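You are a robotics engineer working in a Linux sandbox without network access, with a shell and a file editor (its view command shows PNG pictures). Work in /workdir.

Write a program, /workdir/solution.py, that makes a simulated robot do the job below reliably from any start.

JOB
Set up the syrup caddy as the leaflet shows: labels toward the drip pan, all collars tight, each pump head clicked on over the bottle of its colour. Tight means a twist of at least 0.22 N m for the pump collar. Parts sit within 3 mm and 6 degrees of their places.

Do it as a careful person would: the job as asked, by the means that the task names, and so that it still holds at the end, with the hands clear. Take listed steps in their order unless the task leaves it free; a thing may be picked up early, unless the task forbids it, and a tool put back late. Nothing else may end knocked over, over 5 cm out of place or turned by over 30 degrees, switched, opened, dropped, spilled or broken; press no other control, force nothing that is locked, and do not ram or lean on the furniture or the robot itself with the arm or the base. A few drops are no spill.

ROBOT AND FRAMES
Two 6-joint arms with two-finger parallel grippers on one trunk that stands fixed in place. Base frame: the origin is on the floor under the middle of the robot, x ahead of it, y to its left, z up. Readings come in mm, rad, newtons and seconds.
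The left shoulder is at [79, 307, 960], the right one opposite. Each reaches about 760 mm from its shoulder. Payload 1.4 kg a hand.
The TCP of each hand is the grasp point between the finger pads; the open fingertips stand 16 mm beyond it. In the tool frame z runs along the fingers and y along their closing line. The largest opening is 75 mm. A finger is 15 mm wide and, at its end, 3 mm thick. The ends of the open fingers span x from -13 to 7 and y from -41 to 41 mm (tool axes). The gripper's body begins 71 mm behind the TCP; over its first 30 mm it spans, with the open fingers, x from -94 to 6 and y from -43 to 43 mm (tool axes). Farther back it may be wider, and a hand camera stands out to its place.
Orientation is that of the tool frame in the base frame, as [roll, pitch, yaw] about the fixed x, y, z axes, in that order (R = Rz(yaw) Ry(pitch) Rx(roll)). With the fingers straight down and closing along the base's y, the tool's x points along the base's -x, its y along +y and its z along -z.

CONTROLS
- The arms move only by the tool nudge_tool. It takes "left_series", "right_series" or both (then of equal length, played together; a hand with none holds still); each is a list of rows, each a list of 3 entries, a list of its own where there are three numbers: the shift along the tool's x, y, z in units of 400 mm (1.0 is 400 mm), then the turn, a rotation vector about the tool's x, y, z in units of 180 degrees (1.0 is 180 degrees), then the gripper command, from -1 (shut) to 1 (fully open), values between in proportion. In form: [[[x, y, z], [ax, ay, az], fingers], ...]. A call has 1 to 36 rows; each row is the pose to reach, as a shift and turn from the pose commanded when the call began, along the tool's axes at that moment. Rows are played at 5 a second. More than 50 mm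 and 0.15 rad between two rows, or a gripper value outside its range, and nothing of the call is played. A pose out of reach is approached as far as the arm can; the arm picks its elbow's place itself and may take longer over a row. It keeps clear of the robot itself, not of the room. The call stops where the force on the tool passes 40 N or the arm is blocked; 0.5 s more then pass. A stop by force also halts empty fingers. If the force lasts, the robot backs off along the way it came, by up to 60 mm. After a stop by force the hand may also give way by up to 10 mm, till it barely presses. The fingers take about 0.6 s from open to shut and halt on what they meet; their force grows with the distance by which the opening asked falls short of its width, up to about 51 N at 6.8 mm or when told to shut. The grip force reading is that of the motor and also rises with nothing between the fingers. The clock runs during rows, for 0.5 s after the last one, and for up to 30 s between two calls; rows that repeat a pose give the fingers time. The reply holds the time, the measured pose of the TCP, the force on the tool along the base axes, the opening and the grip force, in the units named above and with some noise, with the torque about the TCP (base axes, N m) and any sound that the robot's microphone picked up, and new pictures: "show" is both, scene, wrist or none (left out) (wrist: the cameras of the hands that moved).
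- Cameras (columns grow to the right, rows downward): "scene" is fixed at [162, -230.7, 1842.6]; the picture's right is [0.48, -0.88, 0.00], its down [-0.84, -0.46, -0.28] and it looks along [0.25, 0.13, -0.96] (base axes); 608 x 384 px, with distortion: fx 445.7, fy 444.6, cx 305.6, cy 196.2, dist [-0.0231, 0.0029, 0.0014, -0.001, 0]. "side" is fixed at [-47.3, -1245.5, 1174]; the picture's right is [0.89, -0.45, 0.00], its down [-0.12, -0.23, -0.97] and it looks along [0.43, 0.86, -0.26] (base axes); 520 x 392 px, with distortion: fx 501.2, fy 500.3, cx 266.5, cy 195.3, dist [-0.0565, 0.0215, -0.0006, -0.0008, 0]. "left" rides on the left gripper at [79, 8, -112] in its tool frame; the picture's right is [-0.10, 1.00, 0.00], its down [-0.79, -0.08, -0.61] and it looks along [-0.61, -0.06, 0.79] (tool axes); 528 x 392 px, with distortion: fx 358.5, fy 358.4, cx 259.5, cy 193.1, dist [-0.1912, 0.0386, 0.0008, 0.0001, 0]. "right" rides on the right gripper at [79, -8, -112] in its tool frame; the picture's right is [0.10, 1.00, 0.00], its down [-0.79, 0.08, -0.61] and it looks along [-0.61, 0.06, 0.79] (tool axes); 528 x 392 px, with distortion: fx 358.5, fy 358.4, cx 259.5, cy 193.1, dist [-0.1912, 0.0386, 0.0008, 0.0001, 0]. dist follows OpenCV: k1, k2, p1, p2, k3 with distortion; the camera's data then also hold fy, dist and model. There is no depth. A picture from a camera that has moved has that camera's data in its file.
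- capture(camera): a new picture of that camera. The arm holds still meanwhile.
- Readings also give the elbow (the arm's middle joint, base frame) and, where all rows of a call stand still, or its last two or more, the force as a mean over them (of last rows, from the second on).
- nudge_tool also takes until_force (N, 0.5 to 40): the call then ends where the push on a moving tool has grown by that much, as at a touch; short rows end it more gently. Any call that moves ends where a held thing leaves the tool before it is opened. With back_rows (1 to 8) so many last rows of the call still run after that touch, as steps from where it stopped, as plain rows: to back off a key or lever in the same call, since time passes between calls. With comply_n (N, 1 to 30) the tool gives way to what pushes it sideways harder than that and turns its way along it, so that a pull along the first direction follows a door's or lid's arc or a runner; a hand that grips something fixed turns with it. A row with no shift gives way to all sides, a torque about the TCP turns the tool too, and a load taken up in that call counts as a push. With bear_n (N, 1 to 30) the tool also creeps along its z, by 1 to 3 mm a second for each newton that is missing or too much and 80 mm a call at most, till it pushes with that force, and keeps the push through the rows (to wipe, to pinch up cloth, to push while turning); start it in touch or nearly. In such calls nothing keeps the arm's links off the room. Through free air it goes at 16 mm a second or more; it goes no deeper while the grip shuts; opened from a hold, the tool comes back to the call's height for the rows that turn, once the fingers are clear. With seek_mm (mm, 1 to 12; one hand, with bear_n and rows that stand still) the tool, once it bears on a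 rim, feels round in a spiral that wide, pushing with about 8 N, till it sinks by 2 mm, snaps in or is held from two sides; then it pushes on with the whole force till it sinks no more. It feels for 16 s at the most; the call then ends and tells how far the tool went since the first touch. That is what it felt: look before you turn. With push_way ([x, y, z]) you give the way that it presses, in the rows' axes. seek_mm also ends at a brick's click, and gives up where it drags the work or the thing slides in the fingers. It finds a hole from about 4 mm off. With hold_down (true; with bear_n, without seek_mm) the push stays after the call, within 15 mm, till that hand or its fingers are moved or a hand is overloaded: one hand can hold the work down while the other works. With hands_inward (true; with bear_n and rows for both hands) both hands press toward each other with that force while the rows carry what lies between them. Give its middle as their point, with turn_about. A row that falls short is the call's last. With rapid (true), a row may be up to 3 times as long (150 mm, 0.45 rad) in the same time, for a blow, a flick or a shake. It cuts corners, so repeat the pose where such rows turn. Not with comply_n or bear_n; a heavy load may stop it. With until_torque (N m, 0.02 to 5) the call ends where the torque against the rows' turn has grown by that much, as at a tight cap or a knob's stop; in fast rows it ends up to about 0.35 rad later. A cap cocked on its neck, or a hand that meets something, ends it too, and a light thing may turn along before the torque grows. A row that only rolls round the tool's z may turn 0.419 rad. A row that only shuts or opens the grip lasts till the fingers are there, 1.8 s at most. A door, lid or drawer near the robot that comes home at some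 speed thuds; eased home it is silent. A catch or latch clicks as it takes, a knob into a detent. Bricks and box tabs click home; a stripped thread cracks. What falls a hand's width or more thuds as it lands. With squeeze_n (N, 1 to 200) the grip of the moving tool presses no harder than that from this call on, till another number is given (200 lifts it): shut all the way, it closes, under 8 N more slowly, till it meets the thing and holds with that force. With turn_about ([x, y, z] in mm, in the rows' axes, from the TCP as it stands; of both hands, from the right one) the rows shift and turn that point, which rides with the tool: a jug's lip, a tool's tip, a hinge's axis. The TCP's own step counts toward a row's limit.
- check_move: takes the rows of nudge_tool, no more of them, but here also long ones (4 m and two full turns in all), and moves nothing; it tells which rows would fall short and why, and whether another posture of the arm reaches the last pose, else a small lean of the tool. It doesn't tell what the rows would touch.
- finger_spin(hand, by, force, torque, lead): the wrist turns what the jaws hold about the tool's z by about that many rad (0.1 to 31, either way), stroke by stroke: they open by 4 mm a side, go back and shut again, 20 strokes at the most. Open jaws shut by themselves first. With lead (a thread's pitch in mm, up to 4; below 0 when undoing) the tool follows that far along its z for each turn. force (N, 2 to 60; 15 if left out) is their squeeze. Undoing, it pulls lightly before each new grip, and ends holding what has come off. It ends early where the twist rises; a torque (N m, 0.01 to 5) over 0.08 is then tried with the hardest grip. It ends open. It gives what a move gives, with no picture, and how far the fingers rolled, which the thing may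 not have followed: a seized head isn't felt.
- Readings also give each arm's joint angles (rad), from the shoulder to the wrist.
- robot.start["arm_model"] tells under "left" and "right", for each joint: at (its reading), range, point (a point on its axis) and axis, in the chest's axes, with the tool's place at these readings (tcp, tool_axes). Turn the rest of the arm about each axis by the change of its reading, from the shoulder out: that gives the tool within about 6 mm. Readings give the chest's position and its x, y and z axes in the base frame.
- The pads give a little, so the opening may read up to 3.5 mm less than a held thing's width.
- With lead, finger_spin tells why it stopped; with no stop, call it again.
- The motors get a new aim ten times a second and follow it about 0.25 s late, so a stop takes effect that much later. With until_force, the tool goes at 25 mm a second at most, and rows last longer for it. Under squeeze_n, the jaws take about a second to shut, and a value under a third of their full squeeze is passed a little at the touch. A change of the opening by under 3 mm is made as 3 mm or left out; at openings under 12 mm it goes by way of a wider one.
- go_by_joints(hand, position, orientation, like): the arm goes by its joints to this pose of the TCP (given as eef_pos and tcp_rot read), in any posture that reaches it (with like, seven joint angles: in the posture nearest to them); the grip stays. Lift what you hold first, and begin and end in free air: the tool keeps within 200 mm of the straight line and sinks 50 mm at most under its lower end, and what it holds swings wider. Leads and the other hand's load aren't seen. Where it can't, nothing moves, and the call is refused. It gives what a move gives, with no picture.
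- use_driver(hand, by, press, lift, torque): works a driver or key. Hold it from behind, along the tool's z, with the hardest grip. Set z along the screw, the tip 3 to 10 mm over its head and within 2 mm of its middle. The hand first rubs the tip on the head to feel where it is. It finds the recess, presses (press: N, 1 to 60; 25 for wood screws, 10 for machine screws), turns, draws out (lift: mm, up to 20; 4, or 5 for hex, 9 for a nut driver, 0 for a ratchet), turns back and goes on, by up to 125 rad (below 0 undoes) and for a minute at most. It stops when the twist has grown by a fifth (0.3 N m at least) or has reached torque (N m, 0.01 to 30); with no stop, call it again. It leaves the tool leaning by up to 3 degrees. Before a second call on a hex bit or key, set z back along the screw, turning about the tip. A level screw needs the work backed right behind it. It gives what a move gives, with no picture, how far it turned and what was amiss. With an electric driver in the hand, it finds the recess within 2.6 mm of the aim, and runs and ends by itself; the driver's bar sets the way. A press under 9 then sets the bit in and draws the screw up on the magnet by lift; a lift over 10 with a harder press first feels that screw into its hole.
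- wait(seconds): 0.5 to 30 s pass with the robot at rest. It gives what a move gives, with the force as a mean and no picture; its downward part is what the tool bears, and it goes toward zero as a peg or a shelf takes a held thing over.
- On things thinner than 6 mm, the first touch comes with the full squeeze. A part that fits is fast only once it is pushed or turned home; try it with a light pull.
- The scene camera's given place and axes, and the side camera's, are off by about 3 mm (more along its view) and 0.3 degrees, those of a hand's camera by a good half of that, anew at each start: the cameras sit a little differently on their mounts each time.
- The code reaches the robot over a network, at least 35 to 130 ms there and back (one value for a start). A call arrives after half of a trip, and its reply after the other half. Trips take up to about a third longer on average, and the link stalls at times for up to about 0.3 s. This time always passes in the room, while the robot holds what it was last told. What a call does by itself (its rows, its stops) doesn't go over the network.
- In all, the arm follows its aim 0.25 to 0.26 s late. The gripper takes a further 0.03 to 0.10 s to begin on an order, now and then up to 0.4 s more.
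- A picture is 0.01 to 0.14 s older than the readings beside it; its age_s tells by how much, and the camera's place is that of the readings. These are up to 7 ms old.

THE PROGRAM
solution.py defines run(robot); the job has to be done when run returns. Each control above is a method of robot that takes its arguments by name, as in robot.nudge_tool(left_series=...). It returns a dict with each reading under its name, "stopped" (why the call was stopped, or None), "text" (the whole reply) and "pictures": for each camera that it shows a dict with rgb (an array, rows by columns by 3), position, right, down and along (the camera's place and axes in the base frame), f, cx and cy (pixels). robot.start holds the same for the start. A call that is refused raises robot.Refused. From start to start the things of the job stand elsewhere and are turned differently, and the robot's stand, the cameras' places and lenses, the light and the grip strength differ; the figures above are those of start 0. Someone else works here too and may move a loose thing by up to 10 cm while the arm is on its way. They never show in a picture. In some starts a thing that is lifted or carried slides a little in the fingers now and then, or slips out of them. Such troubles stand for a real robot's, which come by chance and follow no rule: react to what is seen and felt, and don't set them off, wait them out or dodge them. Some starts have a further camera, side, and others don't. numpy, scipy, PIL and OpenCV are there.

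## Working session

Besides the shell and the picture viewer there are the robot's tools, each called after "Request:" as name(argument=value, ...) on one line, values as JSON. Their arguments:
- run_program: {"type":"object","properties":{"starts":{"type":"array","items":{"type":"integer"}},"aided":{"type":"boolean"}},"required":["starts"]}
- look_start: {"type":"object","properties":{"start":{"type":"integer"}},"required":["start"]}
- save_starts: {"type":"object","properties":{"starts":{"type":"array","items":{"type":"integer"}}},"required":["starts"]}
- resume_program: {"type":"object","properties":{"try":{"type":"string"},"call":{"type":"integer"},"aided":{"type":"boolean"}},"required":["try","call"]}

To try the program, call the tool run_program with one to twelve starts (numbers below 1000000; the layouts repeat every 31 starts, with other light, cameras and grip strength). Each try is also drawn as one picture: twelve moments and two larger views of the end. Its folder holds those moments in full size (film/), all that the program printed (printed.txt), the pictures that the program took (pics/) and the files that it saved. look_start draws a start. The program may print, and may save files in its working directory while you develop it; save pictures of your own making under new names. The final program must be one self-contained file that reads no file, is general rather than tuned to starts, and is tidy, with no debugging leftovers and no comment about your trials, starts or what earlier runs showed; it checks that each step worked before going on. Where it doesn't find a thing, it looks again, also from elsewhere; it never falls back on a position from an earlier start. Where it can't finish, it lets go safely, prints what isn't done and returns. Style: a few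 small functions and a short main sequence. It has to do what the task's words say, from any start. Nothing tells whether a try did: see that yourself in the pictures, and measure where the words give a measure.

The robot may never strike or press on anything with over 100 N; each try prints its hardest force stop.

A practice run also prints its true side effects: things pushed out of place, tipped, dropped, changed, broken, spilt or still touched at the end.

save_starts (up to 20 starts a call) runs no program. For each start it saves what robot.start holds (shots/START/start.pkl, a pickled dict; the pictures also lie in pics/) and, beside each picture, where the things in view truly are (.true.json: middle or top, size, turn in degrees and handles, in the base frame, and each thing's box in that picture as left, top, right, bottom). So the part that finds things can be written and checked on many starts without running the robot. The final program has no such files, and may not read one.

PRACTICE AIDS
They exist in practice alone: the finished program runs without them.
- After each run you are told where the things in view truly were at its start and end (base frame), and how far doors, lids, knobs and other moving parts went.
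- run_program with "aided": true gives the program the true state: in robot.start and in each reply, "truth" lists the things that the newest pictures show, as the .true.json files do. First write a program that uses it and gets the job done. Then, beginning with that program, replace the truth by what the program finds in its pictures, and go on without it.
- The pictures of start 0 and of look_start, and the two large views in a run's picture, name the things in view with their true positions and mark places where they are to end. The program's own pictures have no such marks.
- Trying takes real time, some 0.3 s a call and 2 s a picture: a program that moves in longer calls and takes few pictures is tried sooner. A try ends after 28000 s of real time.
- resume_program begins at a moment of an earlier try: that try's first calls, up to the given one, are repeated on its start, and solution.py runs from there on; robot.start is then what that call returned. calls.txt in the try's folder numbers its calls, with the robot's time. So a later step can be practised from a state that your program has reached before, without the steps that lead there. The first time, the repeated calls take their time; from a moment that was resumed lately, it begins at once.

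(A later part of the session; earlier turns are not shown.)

```bash
cd /workdir && sed -n 1,300p src/80_steps.py
```

```text
# ---------------------------------------------------------------- picking up and setting down

SQUEEZE = {"pan": 30, "bottle": 40, "pump": 30, "collar": 30, "head": 200}


def confirm(cell, thing, expected):
    """Makes sure that the last picture showed a thing about where it was expected."""
    if thing.agreement is None or thing.missing:
        if thing.parent:
            cell.belief.loosen(thing.slot, spread(3, 3, 0.02, 0.05))
            look_at(cell, carry(thing.pose(), thing.shape.middle), 300)
        if thing.missing or not thing.parent:
            (thing.base if thing.base.missing else thing).lose()
        raise Failed(f"the {thing.name} does not show where it was")
    off = untwist(inv(expected) @ thing.pose())
    if norm(off[:3]) > 12 or abs(off[5]) > 0.3:
        raise Failed(f"the {thing.name} has moved")


def reach_for(cell, arm, thing, target, opening):
    """Brings the open hand to the pose that target() gives, looking twice at the thing on the way."""
    expected = thing.pose()
    cell.travel(arm, backed_off(target(), 55), opening)
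    cell.look(arm)
    confirm(cell, thing, expected)
    arm.glide([backed_off(target(), 24)], 14)
    cell.look(arm)
    confirm(cell, thing, expected)
    arm.settle(backed_off(target(), 24), within=3)
    arm.glide([target()], 9)
    if arm.miss(target())[2] < -7:
        arm.glide([backed_off(target(), 55)], 14)
        thing.caution *= 5
        raise Failed(f"the hand meets something on its way to the {thing.name}")
    arm.settle(target(), within=1.5, tries=2)


def gripped(arm, thing):
    return -7.5 < arm.opening - GRIP_WIDTH[thing.kind] < 3


def take_hold(arm, thing, turn):
    """Lets a gripped part ride on the hand: the pads have centred it and set it upright between them."""
    T = inv(arm.pose()) @ thing.pose() @ turn
    axis = unit(T[:3, 2] * [1, 0, 1])
    T[:3, :3] = rot(np.cross(T[:3, 2], axis)) @ T[:3, :3]
    if thing.kind in ("pan", "bottle"):
        T = T @ flat(yaw=np.pi / 4 - (np.arctan2(T[1, 0], T[1, 1]) + np.pi / 4) % (np.pi / 2))
    T[1, 3] = 0
    thing.note_seat()
    thing.put(T, spread(1.2, 1.2, 0.015, 0.03), arm)
    arm.held, thing.form = thing, thing.kind


def grip(cell, thing, arm, grasp, start):
    """Grips a part; start is that one of its like-looking poses to which the grasp belongs."""
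    turn, opening = inv(thing.pose()) @ start, GRIP_WIDTH[thing.kind] + max(finger_room(thing), 5)
    reach_for(cell, arm, thing, lambda: thing.pose() @ turn @ grasp, opening)
    arm.fingers(0, squeeze_n=SQUEEZE[thing.kind])
    if not gripped(arm, thing):
        raise Failed(f"the fingers missed the {thing.name}")
    take_hold(arm, thing, turn)


def pick(cell, thing, move):
    rise = lift_of(thing)
    grip(cell, thing, move.arm, GRASPS[thing.form][move.grip], move.start)
    move.arm.glide([shifted(move.arm.pose(), UP * rise)], 12)


def look_holding(cell, arm):
    if not gripped(arm, arm.held):
        raise Failed(f"the {arm.held.name} has left the fingers")
    cell.look(arm)


def check_caddy(cell):
    """Makes sure that the last picture showed the caddy, or something on it, where it was."""
    measured = [t for t in cell.things if t.base is cell.caddy and t.agreement is not None]
    if measured and all(t.missing for t in measured):
        cell.caddy.lose()
        raise Failed("the caddy has moved")


def open_and_withdraw(arm, opening):
    arm.relax()
    arm.held = None
    arm.fingers(opening)
    arm.glide([backed_off(arm.pose(), 55)], 14)


def let_go(cell, arm, parent, T, doubt, room):
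    """Opens the fingers by room, draws back and checks that the part is at the pose T on its parent."""
    thing = arm.held
    thing.put(T, doubt, parent)
    open_and_withdraw(arm, arm.opening + room)
    expected = thing.pose()
    cell.look(arm)
    confirm(cell, thing, expected)


def set_down(cell, arm, spot):
    thing = arm.held
    cell.travel(arm, shifted(spot @ inv(thing.local()), UP * 20))
    look_holding(cell, arm)
    T = spot @ inv(thing.local())
    arm.glide([shifted(T, UP * 6)], 8)
    arm.follow(arm.line([shifted(T, UP * -2)], 3), -1.5 * UP)
    thing.form = max(FORMS[thing.kind], key=lambda form: SHAPES[form].rest[2, :3] @ spot[2, :3])
    place = on_table(thing.pose() @ inv(SHAPES[thing.form].rest))
    let_go(cell, arm, None, place, spread(2 + 2 * thing.toppled, 0.3, 0.002, 0.04), 16)


def put_down(cell, arm, place):
    """Leaves the held part at a place on the table, or a pump in the rack."""
    if arm.held.kind == "pump" and place[2, 2] > 0.9:
        T = inv(cell.rack.pose()) @ place
        arm.held.seats.append((cell.rack, T))
        Fitting(cell, arm, lambda: cell.rack.pose() @ T).carry_out()
        let_go(cell, arm, cell.rack, T, spread(1.5, 1, 0.02, 0), 12)
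    else:
        set_down(cell, arm, place)


def move_aside(cell, thing, move):
    """Carries out a move to a resting place; tells whether there was one."""
    if move:
        pick(cell, thing, move)
        put_down(cell, move.arm, move.end)
    return bool(move)


def with_room(cell, thing, plan, kept=()):
    """The move that plan() gives. If it gives none, the small parts that hinder one are first moved aside."""
    move = plan()
    if move:
        return move
    loose = [t for t in cell.things if t.parent is None and t not in (thing, cell.caddy, cell.rack, cell.pan)]
    with supposing(dict.fromkeys(loose)):
        move = plan()
    for other in loose:
        if move and hinders(other, thing, move):
            move_aside(cell, other, stopover(cell, other, kept=[*kept, (SHAPES[thing.kind], move.end)]))
    return plan()


def stand_up(cell, thing):
    """Turns a part that has toppled, move by move, till it is upright."""
    for _ in range(5):
        if not thing.toppled or not move_aside(cell, thing, with_room(cell, thing, lambda: righting_move(cell, thing))):
            break
    if thing.toppled:
        raise Failed(f"there is no way to stand the {thing.name} up")


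def fetch(cell, thing, goal):
    """Gets a part into a grip in which it can be put at goal(); gives the arm and the turn it will have there."""
    stand_up(cell, thing)
    for _ in range(4):
        move = with_room(cell, thing, lambda: next_move(cell, thing, goal()))
        if move and move.final:
            turn = inv(goal()) @ move.end
            pick(cell, thing, move)
            return move.arm, turn
        if not move_aside(cell, thing, move):
            break
    raise Failed(f"there is no way to reach the {thing.name} or its place")


# ---------------------------------------------------------------- fitting parts together

RIMS = {"pan": [(7, 0)], "bottle": [(30, 0)], "pump": [(100, 0), (28, 72)], "collar": [(38, 0), (11, 15)],
        "head": [(12, 0)]}
PECKS = [(0, 0), (0, 0), (1.5, 0), (-1.5, 0), (0, 1.5), (0, -1.5)]
SEATED = {"pan": spread(0.7, 1, 0.005, 0.004), "bottle": spread(0.8, 0.7, 0.004, 0.03),
          "pump": spread(0.7, 1, 0.01, 0), "collar": spread(0.7, 1.5, 0.01, 0), "head": spread(0.5, 1, 0.01, 0.07)}


class Fitting:
    """A held part on its way into the seat whose pose seat() gives."""

    def __init__(self, cell, arm, seat):
        self.cell, self.arm, self.thing, self.seat = cell, arm, arm.held, seat

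    def at(self, height, x=0.0, y=0.0):
        return self.seat() @ flat(x, y, height) @ inv(self.thing.local())

    def offset(self, lead=0):
        """Where the part's axis, at the height lead, is from the seat."""
        return carry(inv(self.seat()) @ self.thing.pose(), UP * lead)

    def height(self):
        return self.offset()[2]

    def line_up(self, target, lead=0):
        """Brings the part just over a rim, to target(gap), minding its axis at the height lead."""
        self.arm.glide([target(9)], 8)
        look_holding(self.cell, self.arm)
        check_caddy(self.cell)
        point = carry(self.thing.local(), UP * lead)
        self.arm.settle(target(9), point, 1, 2)
        self.arm.glide([target(4)], 2.5)
        self.arm.settle(target(4), point, 0.7, 2)

    def passes(self, rim, T):
        """Whether the part sinks past a rim under a light push; a head then has to stand a firm one."""
        head = self.thing.kind == "head"
        for force in (5, 9) if head else (4,):
            if self.height() > rim - 4:
                self.arm.press(T, -force * UP)
        return self.height() < rim - 4 and (not head or self.push())

    def enter(self, rim, lead):
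        """Gets the part past a rim that it meets at that height, trying round about if it lands on it."""
        drift = np.zeros(2)
        for peck in PECKS:
            x, y = peck - drift
            self.line_up(lambda gap: self.at(rim + gap, x, y), lead)
            self.arm.follow(self.arm.line([self.at(rim - 6, x, y)], 1.5))
            drift += (self.offset(lead)[:2] - peck) / 2
            if self.passes(rim, self.at(rim - 6, x, y)):
                return
            self.arm.relax()
        raise Failed(f"the {self.thing.name} does not go in")

    def sink(self):
        """Lowers the part to its seat; a bottle may get there early, having slid a little in the fingers."""
        for rim, lead in RIMS[self.thing.kind]:
            self.enter(rim, lead)
        self.arm.follow(self.arm.line([self.at(-2)], 3))
        for force in (2, 5, 5):
            self.arm.press(self.at(-2), -force * UP)
            if self.height() < 2.5:
                return
        if self.thing.kind != "bottle" or self.height() > 10:
            raise Failed(f"the {self.thing.name} does not go all the way down")

    def dip(self):
        """Dips the pan's front edge between the recess's end walls, then slides it forward and lays it flat."""
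        turn = flat(yaw=np.pi * (self.seat()[:3, 1] @ self.cell.caddy.pose()[:3, 1] < 0))
        axes = (self.seat() @ turn)[:3, :3]

        def edge_at(x, y, z, roll=DIP):
            dipped = pose(rot([roll, 0, 0]), (x, y - 20, z)) @ flat(0, 20)
            return self.seat() @ turn @ dipped @ turn @ inv(self.thing.local())

        def slide(place, force):
            self.arm.follow(self.arm.line([edge_at(*place)], 2), axes @ force)

        for y in (3, 4.5, 2):
            self.line_up(lambda gap: edge_at(0, y, 7 + gap))
            for way in (0, 1, -1):
                slide((3 * way, y, 1), (2 * way, 0, -2))
            if self.height() < 5.5 and abs(self.offset()[0]) < 5:
                slide((0, -1.5, 1), (0, -2.5, -2))
                slide((0, -1, -1, 0), (0, -1.5, -3))
                for sideways in ((0, 0), (2, 1), (-2, -1), (2, -1), (-2, 1)):
                    self.arm.press(self.at(-1.5), axes @ (*sideways, -3))
                    if self.height() < 1.5:
                        return
            self.arm.relax()
        raise Failed("the pan does not go into its recess")

    def push(self):
        """Pushes a head till it snaps on, as long as it is on its stem; tells whether it is."""
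        self.arm.heard, on_stem = "", True
        with suppress(Stopped):
            for force in (14, 22, 30, 30):
                if on_stem and "snap" not in self.arm.heard:
                    self.arm.bear(self.at(0), force)
                    on_stem = -12 < self.height() < 5.5
            self.arm.resume()
        self.thing.clicked = "snap" in self.arm.heard
        if self.height() < -12:
            raise Failed(f"the {self.thing.name} has slid off its stem")
        return on_stem or self.thing.clicked

    def carry_out(self):
        """Takes the part to its seat and fits it; draws it out again if it does not go in."""
        kind, seat = self.thing.kind, self.seat()
        self.cell.travel(self.arm, self.at(WAY_IN[kind] + 4))
        try:
            if kind == "head":
                self.enter(*RIMS[kind][0])
            elif kind == "pan":
                self.dip()
            else:
                self.sink()
        except Failed:
            self.arm.relax()
            self.arm.glide([shifted(self.arm.pose(), UP * (seat[2, 3] + WAY_IN[kind] - self.thing.pose()[2, 3]))], 8)
            raise


def sits(thing, parent, T):
    """Whether a part is at the pose T on its parent, or at one that looks the same."""
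    if thing.parent is not parent:
        return False
    off, turns, leeway = inv(T) @ thing.local(), TURNS[thing.kind], 3.5 if thing.kind == "head" else 5
    return norm(off[:3, 3]) < 3 and abs(wrap(yaw_of(off) * turns)) / turns < leeway * DEG
```

```bash
cd /workdir && sed -n 300,600p src/80_steps.py; cat src/90_main.py
```

```text
    return norm(off[:3, 3]) < 3 and abs(wrap(yaw_of(off) * turns)) / turns < leeway * DEG


def install(cell, thing, parent, T):
    """Puts a part into its seat, which has the pose T on the parent."""
    if sits(thing, parent, T):
        return
    arm, turn = fetch(cell, thing, lambda: parent.pose() @ T)
    thing.seats.append((parent, T @ turn))
    Fitting(cell, arm, lambda: parent.pose() @ T @ turn).carry_out()
    let_go(cell, arm, parent, T @ turn, SEATED[thing.kind], 5 if thing is cell.pan else 12)
    if not sits(thing, parent, T):
        raise Failed(f"the {thing.name} does not sit right")


def view_pan(cell):
    """Measures the pan afresh, from so far that its ends show, and notes if the caddy bears it."""
    pan, caddy = cell.pan, cell.caddy
    pan.put(pan.local(), spread(4, 2, 0.02, 0.02) if pan.parent else spread(6, 6, 0.06, 0.04), pan.parent)
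    picture = look_at(cell, pan.pose()[:3, 3], 300)
    fit_aslant(picture, pan, cell.things)
    confirm(cell, pan, pan.pose())
    match_ends(picture, pan, cell.things, 4)
    T = inv(caddy.pose()) @ pan.pose()
    if not pan.parent and caddy.shape.distance(T[:3, 3] * [1, 1, 0] + UP * 9) < 0:
        pan.put(T, spread(2, 2, 0.02, 0.01), caddy)


def refit(cell, head, T):
    """Takes a new grip on a head that sits on its stem, turns it to the pose T and pushes it home."""
    pump, hold = head.parent, cheapest(puts_of(cell, head, head.pose()))
    if not hold:
        raise Failed(f"there is no way to reach the {head.name}")
    grip(cell, head, hold.arm, GRASPS["head"][hold.grip], hold.pose)
    fitting = Fitting(cell, hold.arm, lambda: pump.pose() @ T)
    hold.arm.follow(hold.arm.line([fitting.at(fitting.height())], 4))
    if not head.clicked:
        fitting.push()
    let_go(cell, hold.arm, pump, T, SEATED["head"], 12)


def view_faces(cell, bottle, faces):
    """Has a hand look at one of these faces of a bottle; tells whether a hand could."""
    T, views = bottle.pose(), []
    for cost, arm, view in viewpoints(cell, carry(T, UP * 65), 260, cell.arms):
        back = inv(view @ arm.camera.guess)
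        for k in faces:
            hidden = any(shape.hides(carry(inv(P) @ T @ quarter(k), LABEL), inv(back @ P)[:3, 3]).mean() > 0.3
                         for shape, P in cell.obstacles(bottle))
            if facing(back @ T @ quarter(k)) > 0.35 and not hidden:
                views.append((cost - 4 * facing(back @ T @ quarter(k)), arm, view))
    if views:
        cell.travel(*cheapest(views)[1:], 75)
        cell.look(cell.active)
    return bool(views)


def front_face(cell, bottle):
    """The face that bears a bottle's label; the hands look round the bottle, or move it, till that is clear."""
    stand_up(cell, bottle)
    for attempt in range(6):
        faces = label_candidates(bottle)
        if len(faces) == 1:
            return faces[0]
        if attempt == 3 or not view_faces(cell, bottle, faces):
            move_aside(cell, bottle, stopover(cell, bottle))
    raise Failed(f"the label of the {bottle.name} is not to be seen")


# ---------------------------------------------------------------- screwing a collar on

PITCH, MOST_TURN = 2.0, 26
TIGHT = 0.45  # N m as read: the 0.22 that is asked for, and room for the joints' friction


def strokes(cell, collar):
    """The arm, its lean and the longest run of headings (falling) through which it can turn a collar."""
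    place, obstacles, runs = collar.pose()[:3, 3] + UP * TIP_HEIGHT["collar"], cell.obstacles(collar), []
    yaws = np.arange(180, -181, -10) * DEG
    for arm in cell.arms:
        for tilt in (15, 10, 20, 25, 30, 35, 40):
            poses = [by_tip(place, yaw, tilt * DEG) for yaw in yaws]
            good = np.array([arm.slack(T) > 0.2 and arm.slack(backed_off(T, 55)) > 0.03 for T in poses])
            good &= clearance(obstacles, poses, hand_balls(48)) > 2
            for span in np.split(np.arange(len(yaws)), np.flatnonzero(np.diff(good)) + 1):
                if good[span[0]] and len(span) > 3:
                    runs.append((abs(tilt - 15) / 4 - len(span) - (arm is cell.active), arm, tilt * DEG, yaws[span]))
    if not runs:
        raise Failed("there is no room to turn the collar")
    return cheapest(runs)[1:]


class Screwing:
    """A hand that turns a collar, stroke by stroke."""

    def __init__(self, cell, collar):
        self.collar = collar
        self.arm, self.tilt, yaws = strokes(cell, collar)
        self.first, self.middle, self.last = yaws[0], yaws[len(yaws) // 2], yaws[-1]

    def at(self, yaw):
        return by_tip(self.collar.pose()[:3, 3] + UP * TIP_HEIGHT["collar"], yaw, self.tilt)

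    def arc(self, a, b):
        return [self.at(yaw) for yaw in np.linspace(a, b, int(abs(a - b) / 0.125) + 2)[1:]]

    def swing_back(self, yaw):
        self.arm.fingers(48)
        self.arm.follow(self.arc(yaw, self.first))
        self.arm.settle(self.at(self.first), within=2, tries=1)

    def end_stroke(self):
        """Notes how far the collar has gone down its thread, and swings back for the next stroke."""
        turned = (self.first - yaw_of(self.arm.pose()) + 0.3) % (2 * np.pi) - 0.3
        self.collar.guess = shifted(self.collar.guess, -UP * turned * PITCH / (2 * np.pi))
        self.swing_back(self.first - turned)

    def run_down(self):
        """A stroke with a light grip; tells whether the collar has met its seat."""
        self.arm.fingers(0, squeeze_n=14)
        if not gripped(self.arm, self.collar):
            raise Failed("the fingers missed the collar")
        try:
            self.arm.follow(self.arc(self.first, self.last), until_torque=0.15)
        except Stopped:
            return True
        return False

    def wrench(self):
        """A short stroke with the hardest grip; tells whether it has reached the full twist."""
        self.arm.fingers(0, squeeze_n=200)
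        for yaw in np.arange(self.first, max(self.last, self.first - 60 * DEG), -6 * DEG)[1:]:
            self.arm.follow([self.at(yaw)])
            if self.arm.moment[2] > TIGHT:
                return True
        return False


def tighten(cell, collar):
    """Runs a collar down its thread, then twists it tight."""
    hand = Screwing(cell, collar)
    reach_for(cell, hand.arm, collar, lambda: hand.at(hand.middle), 50)
    hand.swing_back(hand.middle)
    for _ in range(int(MOST_TURN / (hand.first - hand.last)) + 4):
        if hand.run_down():
            hand.end_stroke()
            if hand.wrench():
                break
        hand.end_stroke()
    else:
        raise Failed("the collar does not get tight")
    open_and_withdraw(hand.arm, 48)
    cell.belief.loosen(collar.slot, spread(0.5, 1.5, 0.01, 0))
    cell.belief.loosen(collar.parent.slot, spread(0.6, 0, 0.003, 0.04))
    cell.look(hand.arm)


# ---------------------------------------------------------------- bringing the caddy within reach

CADDY_GRASPS = [by_tip((x, 28, 28), yaw * DEG, tilt * DEG) for x in (-39, 39) for yaw in (90, 270)
                for tilt in (25, 35, 45)]


def distance_out(place, arms):
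    return min(np.hypot(place[0] - 60, place[1] - 300 * arm.s) for arm in arms)


def pan_puts(cell, T):
    """The ways to put the pan in if the caddy stood at the pose T."""
    with supposing({cell.caddy: T}):
        return puts_of(cell, cell.pan, T @ flat(*RECESS))


def overreach(cell, T):
    """By about how much the caddy at the pose T stands too far off for the hands to fit the next parts."""
    if cell.pan.parent is not cell.caddy:
        return 30 * max(min([hold.cost for hold in pan_puts(cell, T)] + [10]) - 2.5, 0)
    pockets = carry(T, np.array(list(POCKETS.values()), float))
    by_rack = [min(cell.arms, key=lambda arm: distance_out(cell.rack.pose()[:2, 3], [arm]))]
    return max(0, *(max(distance_out(p, cell.arms) - 465, distance_out(p, by_rack) - 560) for p in pockets))


def sweep(cell, goal):
    return [cell.caddy.pose()] + between(cell.caddy.pose(), goal, 20, 1)


def in_the_way(cell, goal):
    """The loose things that the caddy would come near on its way to the goal."""
    backs, found = [inv(T) for T in sweep(cell, goal)], []
    for thing in cell.things:
        if thing.parent is None and thing is not cell.caddy:
            rim = carry(thing.pose(), thing.shape.footprint)
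            gaps = cell.caddy.shape.distance(np.stack([carry(back, rim) for back in backs])).min(1)
            if gaps.min() < min(20, gaps[0] - 3):
                found.append(thing)
    return found


def near_place(cell, fixed):
    """The best place for the caddy: within easy reach, well on the table, and with little in the way."""
    T = cell.caddy.pose()
    best = 3 * overreach(cell, T), T
    for x, y in sorted(((x, y) for x in range(0, -261, -15) for y in range(-200, 201, 20)), key=norm):
        goal, cost = shifted(T, (x, y, 0)), 20 + 0.15 * np.hypot(x, y)
        corner = carry(goal, cell.caddy.shape.footprint).min(0)
        if cost < best[0] and goal[0, 3] > 330 and corner[0] > cell.low[0] + 20 and corner[1] > cell.sides[0] - 30:
            cost += sum(np.inf if t in fixed else 100 if t is cell.pan else 45 for t in in_the_way(cell, goal))
            if cost < best[0]:
                best = cheapest([best, (cost + 3 * overreach(cell, shifted(goal, (8, 0, 0))), goal)])
    return best[1]


def caddy_hold(cell, goal):
    """The arm and the grasp with which the caddy can be taken all the way to the goal."""
    obstacles, options = cell.obstacles(*[t for t in cell.things if t.rests_on(cell.caddy)]), []
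    for arm in cell.arms:
        for grasp in CADDY_GRASPS:
            path = [T @ grasp for T in sweep(cell, goal)]
            path += [backed_off(path[0], 55), backed_off(path[-1], 55)]
            gap = clearance(obstacles, path, hand_balls(46)).min()
            options.append((strain(arm, path) + 20 / max(gap, 1e-3) + abs(tilt_of(grasp) - 0.7), arm, grasp))
    cost, arm, grasp = cheapest(options)
    if cost > 20:
        raise Failed("no hand can get at the caddy")
    return arm, grasp


def haul(arm, caddy, shift):
    """Eases the gripped caddy's weight and pulls it along, the harder the more it trails."""
    end, way, pull = shifted(arm.pose(), shift), unit(shift), 5.0
    for _ in range(int(norm(shift) / 30) + 6):
        left = arm.miss(end) @ way
        if left < 8 or not gripped(arm, caddy):
            break
        aim = shifted(end, -way * max(left - 30, 0))
        arm.follow(arm.line([aim], 6), 5 * UP + pull * way)
        pull = np.clip(pull + 0.1 * arm.miss(aim) @ way, 0, 14)


def drag(cell, goal):
    """Takes the caddy by a wall between two pockets and slides it to the goal."""
    caddy, (arm, grasp) = cell.caddy, caddy_hold(cell, goal)
    reach_for(cell, arm, caddy, lambda: caddy.pose() @ grasp, 46)
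    arm.fingers(0, squeeze_n=200)
    if not gripped(arm, caddy):
        caddy.lose()
        raise Failed("the fingers missed the caddy")
    try:
        haul(arm, caddy, (goal[:3, 3] - caddy.pose()[:3, 3]) * [1, 1, 0])
    finally:
        arm.relax()
        T = flat(yaw=yaw_of(arm.pose()) - yaw_of(grasp))
        place = carry(arm.pose(), TIP) - carry(T @ grasp, TIP)
        caddy.put(shifted(T, [*place[:2], TABLE]), spread(5, 0.3, 0.002, 0.04))
    open_and_withdraw(arm, 46)
    expected = caddy.pose()
    cell.look(arm)
    confirm(cell, caddy, expected)
    look_at(cell, caddy.pose()[:3, 3], 340, [arm])


def clear_away(cell, thing, goal):
    """Moves a part off the caddy's way to the goal; tells whether there was room for it."""
    kept = [(cell.caddy.shape, T) for T in sweep(cell, goal)]
    puts = pan_puts(cell, goal) if thing is cell.pan else ()
    return move_aside(cell, thing, with_room(cell, thing, lambda: stopover(cell, thing, puts, kept), kept))


def bring_near(cell):
    """Clears the way and slides the caddy to where the hands can work over it."""
    fixed = [cell.rack]
    for _ in range(10):
        goal = near_place(cell, fixed)
        if np.allclose(goal, cell.caddy.pose()):
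            return
        blocking = in_the_way(cell, goal)
        if not blocking:
            drag(cell, goal)
        elif not clear_away(cell, blocking[0], goal):
            fixed.append(blocking[0])


# ---------------------------------------------------------------- the job

def put_pan(cell):
    if cell.pan.seats or cell.pan.last_place is not None:
        free_pan(cell)
    if cell.pan.parent is not cell.caddy:
        bring_near(cell)
    install(cell, cell.pan, cell.caddy, flat(*RECESS))
    view_pan(cell)
    if not sits(cell.pan, cell.caddy, flat(*RECESS)):
        raise Failed("the pan does not lie in its recess")


def put_bottle(cell, k):
    bottle = cell.bottles[k]
    front = front_face(cell, bottle)
    install(cell, bottle, cell.caddy, flat(*POCKETS[bottle.colour]) @ quarter(-front))
    if bottle.faces[front] < 0.3:
        view_faces(cell, bottle, [front])
    if label_candidates(bottle) != [front]:
        raise Failed(f"the label of the {bottle.name} faces the wrong way")


def put_pump(cell, k):
    """The pumps are taken from the near end of the rack."""
    free = [pump for pump in cell.pumps if pump.parent not in cell.bottles[:k]]
    pump = min(free, key=lambda t: t.pose()[0, 3] if t.parent is cell.rack else -1)
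    install(cell, pump, cell.bottles[k], flat(z=26))


def put_collar(cell, k):
    install(cell, cell.collars[k], cell.bottles[k], flat(z=122))


def tighten_collar(cell, k):
    if cell.collars[k].parent is not cell.bottles[k]:
        put_collar(cell, k)
    tighten(cell, cell.collars[k])


def put_head(cell, k):
    head, pump = cell.heads[k], next(pump for pump in cell.pumps if pump.parent is cell.bottles[k])
    T = flat(z=122, yaw=yaw_of(cell.caddy.pose()) - yaw_of(pump.pose()))
    if head.parent is not pump:
        install(cell, head, pump, T)
    if not (head.clicked and sits(head, pump, T)):
        refit(cell, head, T)
    if not (head.clicked and sits(head, pump, T)):
        raise Failed(f"the {head.name} does not click on straight")


def for_each_colour(name, step):
    return [(name.format(colour), partial(step, k=k)) for k, colour in enumerate(POCKETS)]


STEPS = [("lay the drip pan in", put_pan),
         ("slide the caddy within reach", bring_near),
         *for_each_colour("stand the {} bottle in", put_bottle),
         *for_each_colour("put a pump into the {} bottle", put_pump),
         *for_each_colour("put a collar on the {} bottle", put_collar),
         *for_each_colour("tighten the {} bottle's collar", tighten_collar),
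         *for_each_colour("click the {} head on", put_head)]


def attempt(cell, name, *actions):
    """Carries out a step, starting it afresh a few times if need be; tells whether it worked."""
    for _ in range(5):
        try:
            for action in actions:
                action(cell)
            return True
        except (Failed, cell.robot.Refused) as trouble:
            print(f"Trouble in the step '{name}': {trouble}")
    return False


def run(robot):
    cell = Cell(robot)
    going = attempt(cell, "find the parts", survey)
    for name, step in STEPS:
        going = going and attempt(cell, name, free_hands, find_lost, step)
        if not going:
            print("Not done:", name)
    if not attempt(cell, "draw the hands clear", free_hands, Cell.retire):
        print("Not done: draw the hands clear")
```

```bash
cd /workdir && cat src/75_moves.py src/60_plan.py e_fall.py e_bar.py dbg.py dbg_run.py
```

```text
# ---------------------------------------------------------------- choosing grips

Hold = namedtuple("Hold", "cost arm grip pose")
Move = namedtuple("Move", "cost arm grip start end final")


@contextmanager
def supposing(poses):
    """Plans as if some loose parts stood at other poses, or (None) were not there."""
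    guesses = {thing: thing.guess for thing in poses}
    for thing, T in poses.items():
        thing.guess = None if T is None else T @ inv(thing.pose()) @ thing.guess
    yield
    for thing, guess in guesses.items():
        thing.guess = guess


def holds(cell, thing, place, rise, room, like=None):
    """The ways to hold a part at a place, the cheapest first; like limits them to the grips of other holds."""
    obstacles, grasps, found = cell.obstacles(thing), GRASPS[thing.form], []
    everything = [(arm, grip) for arm in cell.arms for grip in range(len(grasps))]
    for arm, grip in everything if like is None else list({(hold.arm, hold.grip): 0 for hold in like})[:40]:
        cost, turned = stance(arm, thing, grasps[grip], place, rise, obstacles, GRIP_WIDTH[thing.kind] + room)
        if turned is not None:
            found.append(Hold(cost + awkwardness(turned, grasps[grip]), arm, grip, turned))
    return sorted(found, key=lambda hold: hold.cost)


def lift_of(thing):
    return WAY_IN[thing.kind] if thing.parent else 25


def finger_room(thing):
    """The room that the fingers want round a part; beside the pan in the caddy they have to edge their way in."""
    return -2 if thing.kind == "pan" and thing.parent else GRIP_ROOM[thing.kind]


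def picks_of(cell, thing):
    return holds(cell, thing, thing.pose() @ thing.shape.rest, lift_of(thing), finger_room(thing))


def puts_of(cell, thing, goal):
    grasps = GRASPS[thing.kind]
    puts = holds(cell, thing, goal, WAY_IN[thing.kind], 3 if thing is cell.pan else 8)
    if thing is cell.pan:
        dipped = goal @ pose(rot([DIP, 0, 0])) @ inv(goal)
        puts = [hold for hold in puts if hold.arm.slack(dipped @ hold.pose @ grasps[hold.grip]) > 0.15]
    excess = [tilt_of(grasps[hold.grip]) - MOST_TILT[thing.kind] * DEG for hold in puts]
    puts = [hold._replace(cost=hold.cost + (over > 0) * (4 + 20 * over)) for hold, over in zip(puts, excess)]
    return sorted(puts, key=lambda hold: hold.cost)


def pairs(picks, puts):
    return [Move(a.cost + b.cost, a.arm, a.grip, a.pose, b.pose, True)
            for a in picks for b in puts if (a.arm, a.grip) == (b.arm, b.grip)]


def free_spots(cell, thing, shape, kept=()):
    """For a few roomy places on the table, the poses in which a part can rest there, upright or as a toppled shape."""
    grid = np.array([[x, y, TABLE] for x in range(260, 541, 20) for y in np.arange(*cell.sides, 20)], float)
    alike = TURNS[thing.kind] if abs(shape.rest[2, 2]) > 0.9 else 1
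    turns = [flat(yaw=yaw * DEG) for yaw in range(0, 360 // alike, 30)]
    points = np.stack([grid[:, None] + carry(T, shape.footprint) for T in turns], 1)
    room = cell.room(points, [(t.shape, t.pose()) for t in cell.things if t is not thing])
    room[points[..., 1].max(-1) > cell.sides[1]] = 0
    if kept:
        room[cell.room(points, kept) < 23] = 0
    most = room.max(1)
    cost = np.abs(grid[:, 0] - 380) + 0.5 * np.abs(grid[:, 1]) - 4 * np.minimum(most, 60) + 100 * (most < 22)
    cost[most < 12] = np.inf
    for _ in range(14):
        k = cost.argmin()
        if cost[k] < np.inf:
            yield [shifted(T, grid[k]) @ shape.rest for T, gap in zip(turns, room[k]) if gap >= min(22, most[k] - 2)]
        cost[norm(grid - grid[k], axis=1) < 60] = np.inf


def stopover(cell, thing, puts=(), kept=()):
    """The cheapest move to a spot clear of the shapes in kept, with the cost of going on to one of the puts."""
    picks, moves = picks_of(cell, thing), []
    enough = sum(found[0].cost for found in (picks, puts) if found) + 4
    for spots in free_spots(cell, thing, thing.shape, kept):
        for spot in spots:
            onward = cheapest(pairs(holds(cell, thing, spot, 25, GRIP_ROOM[thing.kind], puts), puts))
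            if onward or not puts:
                moves += [move._replace(cost=move.cost + 1 + (onward.cost if puts else 0), final=False)
                          for move in pairs(picks, holds(cell, thing, spot, 25, 14, picks))]
        if moves and cheapest(moves).cost < enough:
            break
    return cheapest(moves)


def next_move(cell, thing, goal):
    """The move of a part to its goal, or to a spot on the way where the grip is changed."""
    picks, puts = picks_of(cell, thing), puts_of(cell, thing, goal)
    move = cheapest(pairs(picks, puts))
    if thing.kind != "pump" and picks and puts and (not move or move.cost > picks[0].cost + puts[0].cost + 3):
        move = cheapest(filter(None, (move, stopover(cell, thing, puts))))
    return move


def resting_places(cell, thing, form):
    """The poses in which a part can be left in a form, each with the height from which it is lowered."""
    if form != "pump":
        return [(spot, 25) for spots in free_spots(cell, thing, SHAPES[form]) for spot in spots]
    taken = [pump.local() for pump in cell.pumps if pump.parent is cell.rack]
    return [(cell.rack.pose() @ T, WAY_IN["pump"]) for T in RACK_HOLES if all(norm((T - P)[:3, 3]) > 20 for P in taken)]


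def righting_move(cell, thing):
    """The move that turns a toppled part a quarter toward upright, or lays it so that this can be done."""
    forms = [form for form in FORMS[thing.kind] if 0.5 < SHAPES[form].rest[2, 2] - thing.shape.rest[2, 2] < 1.5]
    puts = [hold for form in forms for place, rise in resting_places(cell, thing, form)
            for hold in holds(cell, thing, place, rise, 14)]
    puts.sort(key=lambda hold: hold.cost)
    return cheapest(pairs(picks_of(cell, thing), puts)) or puts and stopover(cell, thing, puts)


def hinders(other, thing, move):
    """Whether another part stands in the way of a move, or of the hand that makes it."""
    hand = [backed_off(T @ GRASPS[thing.form][move.grip], by) for T in (move.start, move.end) for by in (0, 55)]
    gap = SHAPES[thing.kind].distance(carry(inv(move.end) @ other.pose(), other.shape.footprint)).min()
    return gap < 23 or clearance([(other.shape, other.pose())], hand, hand_balls(60)).min() < 5


# ---------------------------------------------------------------- planning

FINGER_CUTS = [(14, -4, 1.75), (2, -16, 3), (-10, -27, 4), (-25, -40, 7),  # z, the back edge's x, half the thickness
               (-42, -60, 10), (-54, -82, 12), (-66, -96, 12)]
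FINGER_BALLS = np.array([[x, r, z, r] for z, back, r in FINGER_CUTS
                         for x in np.linspace(back + r, 6 - r, (6 - back) // 17 + 2)]
                        + [[-89, 20, -62, 8], [1, 20, -58, 7]])
HAND_BALLS = np.array([[x, y, -84, 16] for x in (-10, -33, -55, -78) for y in (-32, -11, 11, 32)]
                      + [[x, y, z, 9] for x in (0, -88) for y in (-37, 37) for z in (-77, -96)]
                      + [[-44, 0, z, 42] for z in (-120, -160, -200, -240)]
                      + [[79, 0, -112, 25], [45, 0, -112, 12], [15, 0, -112, 12]], float)
TIP_HEIGHT = {"pan": 11, "bottle": 68, "pump": 107, "collar": 4.5, "head": 11}
GRIP_WIDTH = {"pan": 40, "bottle": 46, "pump": 14, "collar": 35.5, "head": 27, "caddy": 31}
GRIP_ROOM = {"pan": 16, "bottle": 20, "pump": 18, "collar": 16, "head": 16}
TURNS = {"pan": 2, "bottle": 1, "pump": 24, "collar": 24, "head": 1}
MOST_TILT = {"pan": 36, "bottle": 36, "pump": 51, "collar": 31, "head": 16}
WAY_IN = {"pan": 20, "bottle": 38, "pump": 108, "collar": 48, "head": 22}
DIP = 8 * DEG


def cheapest(options):
    return min(options, key=lambda v: v[0], default=None)


def hand_balls(opening):
    """Balls (x, y, z, radius) that fill the hand, in the tool's frame."""
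    finger = FINGER_BALLS + [0, opening / 2, 0, 0]
    return np.vstack([finger, finger * [1, -1, 1, 1], HAND_BALLS])


def load_balls(thing, T):
    """Balls that fill a thing which has the pose T in the tool's frame."""
    balls = []
    for x, y, z0, z1, a, b, _, _ in thing.shape.solids:
        r = min(a, b, (z1 - z0) / 2, 8)
        spans = [np.linspace(m - h + r, m + h - r, int((h - r) / 8 + 1.8)) for m, h in
                 ((x, a), (y, b), ((z0 + z1) / 2, (z1 - z0) / 2))]
        grid = np.stack(np.meshgrid(*spans), -1).reshape(-1, 3)
        balls.append(np.c_[carry(T, grid), np.full(len(grid), r)])
    return np.vstack(balls)


def clearance(obstacles, poses, balls, most=40.0):
    """For each tool pose, the least gap between the balls and the obstacles (shape, pose)."""
    points = np.stack([carry(T, balls[:, :3]) for T in poses])
    gaps = np.full(points.shape[:2], most)
    radii = np.broadcast_to(balls[:, 3], gaps.shape)
    for shape, T in obstacles:
        local = carry(inv(T), points)
        near = norm(local - shape.middle, axis=-1) < shape.radius + radii + most
        if near.any():
            gaps[near] = np.minimum(gaps[near], shape.distance(local[near]) - radii[near])
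    return gaps.min(1)


def by_tip(place, yaw, tilt):
    """The tool pose that has the finger tips at a place."""
    return pointing(place, yaw, tilt) @ pose(None, -TIP)


def backed_off(T, by):
    """The tool pose drawn back and up."""
    return shifted(T, by * unit(0.4 * UP - T[:3, 2]))


def grasps(kind):
    """The tool poses, in a part's frame, in which it can be held."""
    yaws = {"bottle": (0, 90, 180, 270), "head": (90, 270, 60, 120, 240, 300)}.get(kind, (0,))
    shifts = (0, -20, 20, -40, 40) if kind == "pan" else (0,)
    return [by_tip((x, 0, TIP_HEIGHT[kind]), yaw * DEG, tilt * DEG)
            for tilt in range(0, 55, 5) for yaw in yaws for x in shifts]


def turning_grasps(height, tilts, spins=(0,)):
    """Grasps that reach a little past the axis of a part on its side; they lean either way about the closing line."""
    return [flat(yaw=-spin * DEG) @ by_tip((2, 0, height), np.pi * (tilt < 0), tilt * DEG)
            for tilt in tilts for spin in spins]


TURNING = {"bottle": turning_grasps(64, (40, 50, 60, 70, 90, 110, 125, -40, -50, -60, -70, -90, -110, -125)),
           "pump": turning_grasps(109, (45, 55, 65, 75)) + turning_grasps(82, (100, 120, -50, -65, -85, -105)),
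           "collar": turning_grasps(7.75, (48, 70, 90, 115, 142, 165, -38, -65, -90, -110, -132)),
           "head": turning_grasps(6, (-38, -60, -83, -105, -124, -160, 85, 110, 134, 165), (14, 166))}
GRASPS = {kind: grasps(kind) for kind in TIP_HEIGHT} | {form: TURNING[TOPPLED[form][0]] for form in TOPPLED}


def tilt_of(T):
    """How far a tool pose leans from straight down."""
    return np.arccos(min(-T[2, 2], 1))


def awkwardness(place, grasp):
    """A cost for steep leans and for grips off the middle."""
    return (tilt_of(place @ grasp) - 0.2) ** 2 * 2 + norm(carry(grasp, TIP)[:2]) / 40


def strain(arm, poses):
    """A cost that grows toward the ends of the arm's reach."""
    least = min(arm.slack(T) for T in poses)
    return 0.25 / least if least > 0.1 else np.inf


def stance(arm, thing, grasp, place, rise, obstacles, opening):
    """The cheapest way (cost, pose of the part) to hold a part at a place and draw it up by rise."""
    turns = TURNS[thing.kind]
    places = [place @ flat(yaw=2 * np.pi * k / turns) for k in range(turns)]
    costs = [strain(arm, [P @ grasp, shifted(P @ grasp, UP * rise), backed_off(P @ grasp, 55)]) for P in places]
    best = np.inf, None
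    for k in np.argsort(costs):
        if costs[k] >= best[0]:
            break
        T = places[k] @ grasp
        path = [T, shifted(T, UP * rise / 2), backed_off(T, 25), backed_off(T, 55)]
        gap = clearance(obstacles, path, hand_balls(opening)).min()
        if gap > 0.5:
            best = cheapest([best, (costs[k] + thing.caution / (gap + 1), places[k])])
    return best



S=int(os.getcwd().split('start')[-1]) if 'start' in os.getcwd() else 0
RNG=np.random.default_rng(S);ARMED=[False]
class Round(Exception): pass
def fall(f):
    if f.thing.kind=='pan' and ARMED[0]:
        ARMED[0]=False;arm=f.arm
        stops=route(arm,f.at(WAY_IN['pan']+4),f.cell.obstacles(arm.held));path=[arm.pose()]
        for T in stops: path+=between(path[-1],T,10,0.06)
        k=max(1,int(RNG.uniform(0.15 if S in (43,49,51,53,55) else 0.5,1.0)*len(path)))
        arm.glide(path[1:k+1],25)
        say('FALL at',k,'of',len(path),arm.held.pose()[:3,3],'rel caddy',(inv(f.cell.caddy.pose())@arm.held.pose())[:3,3])
        arm.grip=min((arm.opening+8)/37.5-1,1);arm.send([arm.command]*5)
        if k+2<len(path): arm.follow([path[k+1],path[k+2]])
        arm.fingers(0)
        say('  after fall w',arm.opening)
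        raise Round()
hook('carry_out',fall,None,Fitting)
hook('fit_aslant',None,lambda r,pic,p,*a:say('  aslant',brief(p),'est tilt',np.degrees(np.arccos(min(p.pose()[2,2],1)))))
hook('leave_here',lambda c,a:say('LEAVE',a.held.name,a.held.pose()[:3,3]),lambda r,c,a:say('  left'))
def relc(T): return (untwist(inv(CELL[0].caddy.pose())@T@quarter(2*((inv(CELL[0].caddy.pose())@T)[0,0]<0)))*[1,1,1,57.3,57.3,57.3]).round(1)
hook('shove',lambda c,p,g:say('SHOVE',relc(p.pose()),'to',relc(g)),lambda r,c,p,g:say('  shoved to',relc(p.pose()),p.parent and p.parent.name))
hook('view_pan',None,lambda r,c:say('  viewed',relc(c.pan.pose()),c.pan.agreement,c.pan.parent and c.pan.parent.name))
def real_run(robot):
    cell=Cell(robot)
    attempt(cell,'find',survey)
    for k in range(4):
        ARMED[0]=k<3
        try: ok=attempt(cell,'round %d'%k,free_hands,find_lost,put_pan)
        except Round:
            print('drop',k+1);continue
        print('round',k,'seated' if ok else 'FAILED');break
    attempt(cell,'retire',free_hands,Cell.retire)

S=int(os.getcwd().split('start')[-1]) if 'start' in os.getcwd() else 0
INJ=[]
def inject(c,arm,t,*a):
    if t.kind=='pan' and not INJ and S not in (56,43):
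        d=11*(-1)**S;INJ.append(d);t.guess=t.guess@flat(d);say('INJECT',d)
hook('reach_for',inject)
G0=[None]
hook('match_ends',lambda pic,p,*a:G0.__setitem__(0,p.guess),lambda r,pic,p,*a:say('  ends',round((inv(G0[0])@p.guess)[0,3]/11)))
hook('leave_here',lambda c,a:say('LEAVE',a.held.name,a.held.pose()[:3,3]),lambda r,c,a:say('  left'))
if S in (58,59,61):
    del STEPS[3:]
    real_places=resting_places;DONE=[]
    def spoil(f,*a):
        if f.thing.kind not in DONE:
            DONE.append(f.thing.kind);globals()['resting_places']=lambda *a:[];raise Failed('injected')
    hook('line_up',None,spoil,Fitting)
    hook('leave_here',None,lambda *a:globals().__setitem__('resting_places',real_places))
else: del STEPS[1:]
import pickle,os,time,traceback
def tpose(t):
    T=flat(*t['centre'][:2],t['foot_top_z'][0],np.radians(t['yaw']))
    return T@flat(0,14.5,0) if 'head' in t['name'] else T
KINDS={'syrup caddy':'caddy','steel drip pan':'pan','syrup bottle':'bottle','syrup pump':'pump','pump collar':'collar','pump head':'head','rack':'rack'}
def kind_of(t):
    for k,v in KINDS.items():
        if t['name'].endswith(k): return v,(t['name'].split()[0] if v in('bottle','head') else None)
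    return None,None
def overlay(pic,things,k=1):
    im=cv2.resize(np.ascontiguousarray(pic.data['rgb'][...,::-1]),None,fx=k,fy=k,interpolation=cv2.INTER_CUBIC)
    im[cv2.resize(pic.clear,None,fx=k,fy=k,interpolation=cv2.INTER_NEAREST)==0]//=2
    back=inv(pic.camera.pose())
    for t in things:
        uv=pic.trace(t.shape,back@t.pose(),around(pic,t,things),3)[0]
        for u,v in uv: cv2.circle(im,(int((u+.5)*k),int((v+.5)*k)),0,(0,255,0),-1)
        if len(uv) and t.agreement is not None: cv2.putText(im,'%.2f'%t.agreement,tuple(int(a) for a in uv.mean(0)*k),0,.4,(0,255,255),1)
    return im
class Spy:
    """wraps the robot: logs every call"""
    def __init__(s,robot):
        s.r=robot;s.start=robot.start;s.Refused=robot.Refused;s.n=0;s.truth=robot.start.get('truth',[]);s.clock=0
    def __getattr__(s,name):
        def call(**kw):
            r=getattr(s.r,name)(**kw);s.n+=1
            if r.get('truth'): s.truth=r['truth']
            s.clock=r.get('clock',s.clock)
            extra=[l for l in r.get('text','').split('\n') if l and name!='check_move' and not l.startswith(('clock','left_','right_','chest','left joints','right joints','taken','stopped','stops so far'))][:3]
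            if r.get('stopped') or extra: say('!!',name,'torque' if 'torque grew' in str(r.get('stopped')) else (r.get('stopped'),extra))
            if 'left_eef_pos' in r: s.reply=r
            s.text=r.get('text');return r
        return call
SPY=[None];T0=time.time()
def say(*a):
    with np.printoptions(precision=1,suppress=True,linewidth=200):
        line=' '.join('%.2f'%v if isinstance(v,(float,np.floating)) else str(v) for v in a)
    with open('say.txt','a') as f: f.write('[%d %.0fs] '%(SPY[0].n,SPY[0].clock)+line+'\n' if SPY[0] else line+'\n')
def true_of(t):
    c=[x for x in SPY[0].truth if kind_of(x)==(t.kind,t.colour) and 'size' in x]
    if not c or t.lost: return None
    m=carry(t.pose()@t.shape.rest,np.array([0,-14.5*(t.kind=='head'),{'pump':67}.get(t.kind,SHAPES[t.kind].middle[2])]));x=min(c,key=lambda x:norm(x['centre']-m))
    return x,m
def brief(t):
    if t.lost: return t.name+' LOST'
    r=true_of(t);q='%s q=%s'%(t.name+('<%s>'%t.form if t.toppled else ''),'-' if t.agreement is None else '%.2f'%t.agreement)
    if r is None: return q
    x,m=r;T=t.pose();dy='' if t.kind in('pump','collar') else ' dyaw %.1f'%((np.degrees(yaw_of(T))-x['yaw']+45)%90-45 if t.kind!='head' else np.degrees(wrap(yaw_of(T)-np.radians(x['yaw']))))
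    return q+' true%s z%d yaw%d tilt%s e-t%s%s'%(np.array(x['centre'],int),x['foot_top_z'][0],x['yaw'],x['tilt'],(m-x['centre']).round(1),dy)
def snapshot(c,camera,arm=None):
    return dict(side=arm and arm.side,opening=arm and arm.opening,tool=arm and arm.pose(),cam=camera.pose(),mount=camera.local(),table=camera.table,low=c.low.copy(),high=c.high.copy(),
      things=[(t.form,t.colour,t.pose(),bool(arm) and t is arm.held,t.agreement,(lambda G:G@c.belief.P@G.T)(t.relative(camera)[1])) for t in c.things])
def state(arm):
    r=SPY[0].reply;s=arm.side
    with np.printoptions(precision=1,suppress=True): return 'tip%s lag%s F%s M%s w%.1f'%(carry(arm.pose(),TIP),carry(arm.command,TIP)-carry(arm.reading,TIP),r[s+'_ft_force'],r[s+'_moment'],arm.opening)

CELL=[None];AIM=[None];FIT=[None];LAST=[None]
def hook(name,before=None,after=None,owner=None):
    f=getattr(owner,name) if owner else globals()[name]
    def g(*a,**k):
        if before: before(*a,**k)
        r=f(*a,**k)
        if after: after(r,*a,**k)
        return r
    g.__name__=name
    if owner: setattr(owner,name,g)
    else: globals()[name]=g
def rel():
    f=FIT[0];return (untwist(inv(f.seat())@f.thing.pose())*[1,1,1,57.3,57.3,57.3]).round(1)
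def flush():
    if LAST[0]:
        n,pic,arm,pre=LAST[0];LAST[0]=None;c=CELL[0]
        pickle.dump(dict(pre=pre,post=snapshot(c,pic.camera,arm),data=pic.data,truth=SPY[0].truth),open('o/%04d.pkl'%n,'wb'))
        cv2.imwrite('o/%04d.jpg'%n,overlay(pic,c.things,2),[1,85])
def took(pic,arm):
    c=CELL[0];LAST[0]=SPY[0].n,pic,arm,snapshot(c,pic.camera,arm)
def looked(r,c,arm):
    flush();t=arm.held or AIM[0]
    if t: say('  look',brief(t),'| caddy',c.caddy.agreement,*(['rel',rel()] if FIT[0] and arm.held else []),*([t.faces] if t.kind=='bottle' else []))
def listing(*a):
    flush()
    for t in CELL[0].parts: say('    ',brief(t),*([t.faces] if t.kind=='bottle' else []))
class Pk(pickle.Pickler):
    def persistent_id(s,o): return 'spy' if isinstance(o,Spy) else o.__name__ if isinstance(o,type) and globals().get(o.__name__) is o else None
class Unpk(pickle.Unpickler):
    def persistent_load(s,k): return SPY[0] if k=='spy' else globals()[k]
def dump(c):
    with open('o/%04d.cell'%SPY[0].n,'wb') as f: Pk(f).dump(c)
def install_hooks():
    hook('__init__',None,lambda r,c,robot:CELL.__setitem__(0,c),Cell)
    hook('picture',None,took,Arm);hook('overview',None,lambda pic,c:took(pic,None),Cell);hook('look',None,looked,Cell)
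    hook('send',lambda *a,**k:flush(),None,Arm)
    hook('find',None,lambda r,pic,form,g,*a:say('  find',form,g[0].colour,[(round(float(s),2),*T[:2,3].astype(int).tolist()) for s,_,T in sorted(r,key=lambda v:-v[0])[:2]],'was',None if g[0].lost else g[0].pose()[:2,3],g[0].agreement) if SPY[0].clock>15 or form!='lying bottle' and max([v[0] for v in r]+[0])<1.1 else 0)
    hook('calibrate',lambda c,a:listing() if a.s>0 else 0,lambda r,c,a:say('cal',a.side,c.belief.x[a.zero]*1000,[round(float(t.agreement),2) for t in c.things if t.agreement is not None]))
    hook('survey',None,lambda r,c:(listing(),say('bounds',c.low,c.high,c.sides)))
    hook('attempt',lambda c,name,*a:(say('==',name,'real %d cpu %d'%(time.time()-T0,time.process_time())),dump(c)))
    hook('reach_for',lambda c,arm,t,*a:(AIM.__setitem__(0,t),FIT.__setitem__(0,None)),lambda r,c,arm,t,target,o:say('  reached miss',arm.miss(target())))
    hook('pick',lambda c,t,m:say('pick',t.name,m.arm.side,'tilt',round(np.degrees(tilt_of(m.start@GRASPS[t.form][m.grip]))),'cost',m.cost,'to',m.end[:3,3].round()),lambda r,c,t,m:say('  picked w',m.arm.opening))
    hook('set_down',lambda *a:FIT.__setitem__(0,None))
    hook('__init__',lambda f,*a:FIT.__setitem__(0,f),None,Fitting);hook('stand_up',lambda c,b:b.toppled and say('stand up',b.name,b.form));hook('refit',lambda c,h,T:say('refit',brief(h)))
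    hook('carry_out',None,lambda r,f:say('  fitted',rel(),state(f.arm)),Fitting)
    hook('line_up',None,lambda r,f,*a:say('  lined',rel()),Fitting)
    hook('height',None,lambda r,f:say('   h',rel()),Fitting)
    hook('bear',None,lambda r,a,T,f:say('  bear',f,rel(),state(a)),Arm)
    hook('follow',None,lambda r,a,path,forces=0,**k:say('   f',np.array(forces) if np.ndim(forces)==1 else '',rel() if FIT[0] and a.held else '',state(a)) if np.ndim(forces)==1 else say('   tw',state(a)) if len(path)==1 and a.grip==-1 and not a.held else 0,Arm)
    hook('drag',lambda c,g:say('drag',(g-c.caddy.pose())[:2,3]),lambda r,c,g:say('  dragged, off',(g-c.caddy.pose())[:2,3],'over',float(overreach(c,c.caddy.pose()))))
    hook('strokes',None,lambda r,*a:say('strokes',r[0].side,np.degrees([r[1],r[2][0],r[2][-1]])))
    hook('front_face',None,lambda r,c,b:say('front',r,b.faces,'label yaw',np.degrees(yaw_of(b.pose()@quarter(r))),brief(b)))
    hook('__init__',lambda e,*a:'torque grew' in str(a) or say('XX',*a),None,Failed)
real_run=run
def run(robot):
    os.makedirs('o',exist_ok=True);SPY[0]=Spy(robot);install_hooks()
    try:
        if 'RESUME' in globals():
            c=CELL[0]=Unpk(open(RESUME[0],'rb')).load();SPY[0].reply=robot.start
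            for name,st in STEPS[RESUME[1]]:
                if not attempt(c,name,free_hands,find_lost,st): break
            attempt(c,'retire',free_hands,Cell.retire)
        else: real_run(SPY[0])
        SPY[0].capture(camera='scene');listing()
    except Exception: say(traceback.format_exc());raise
```

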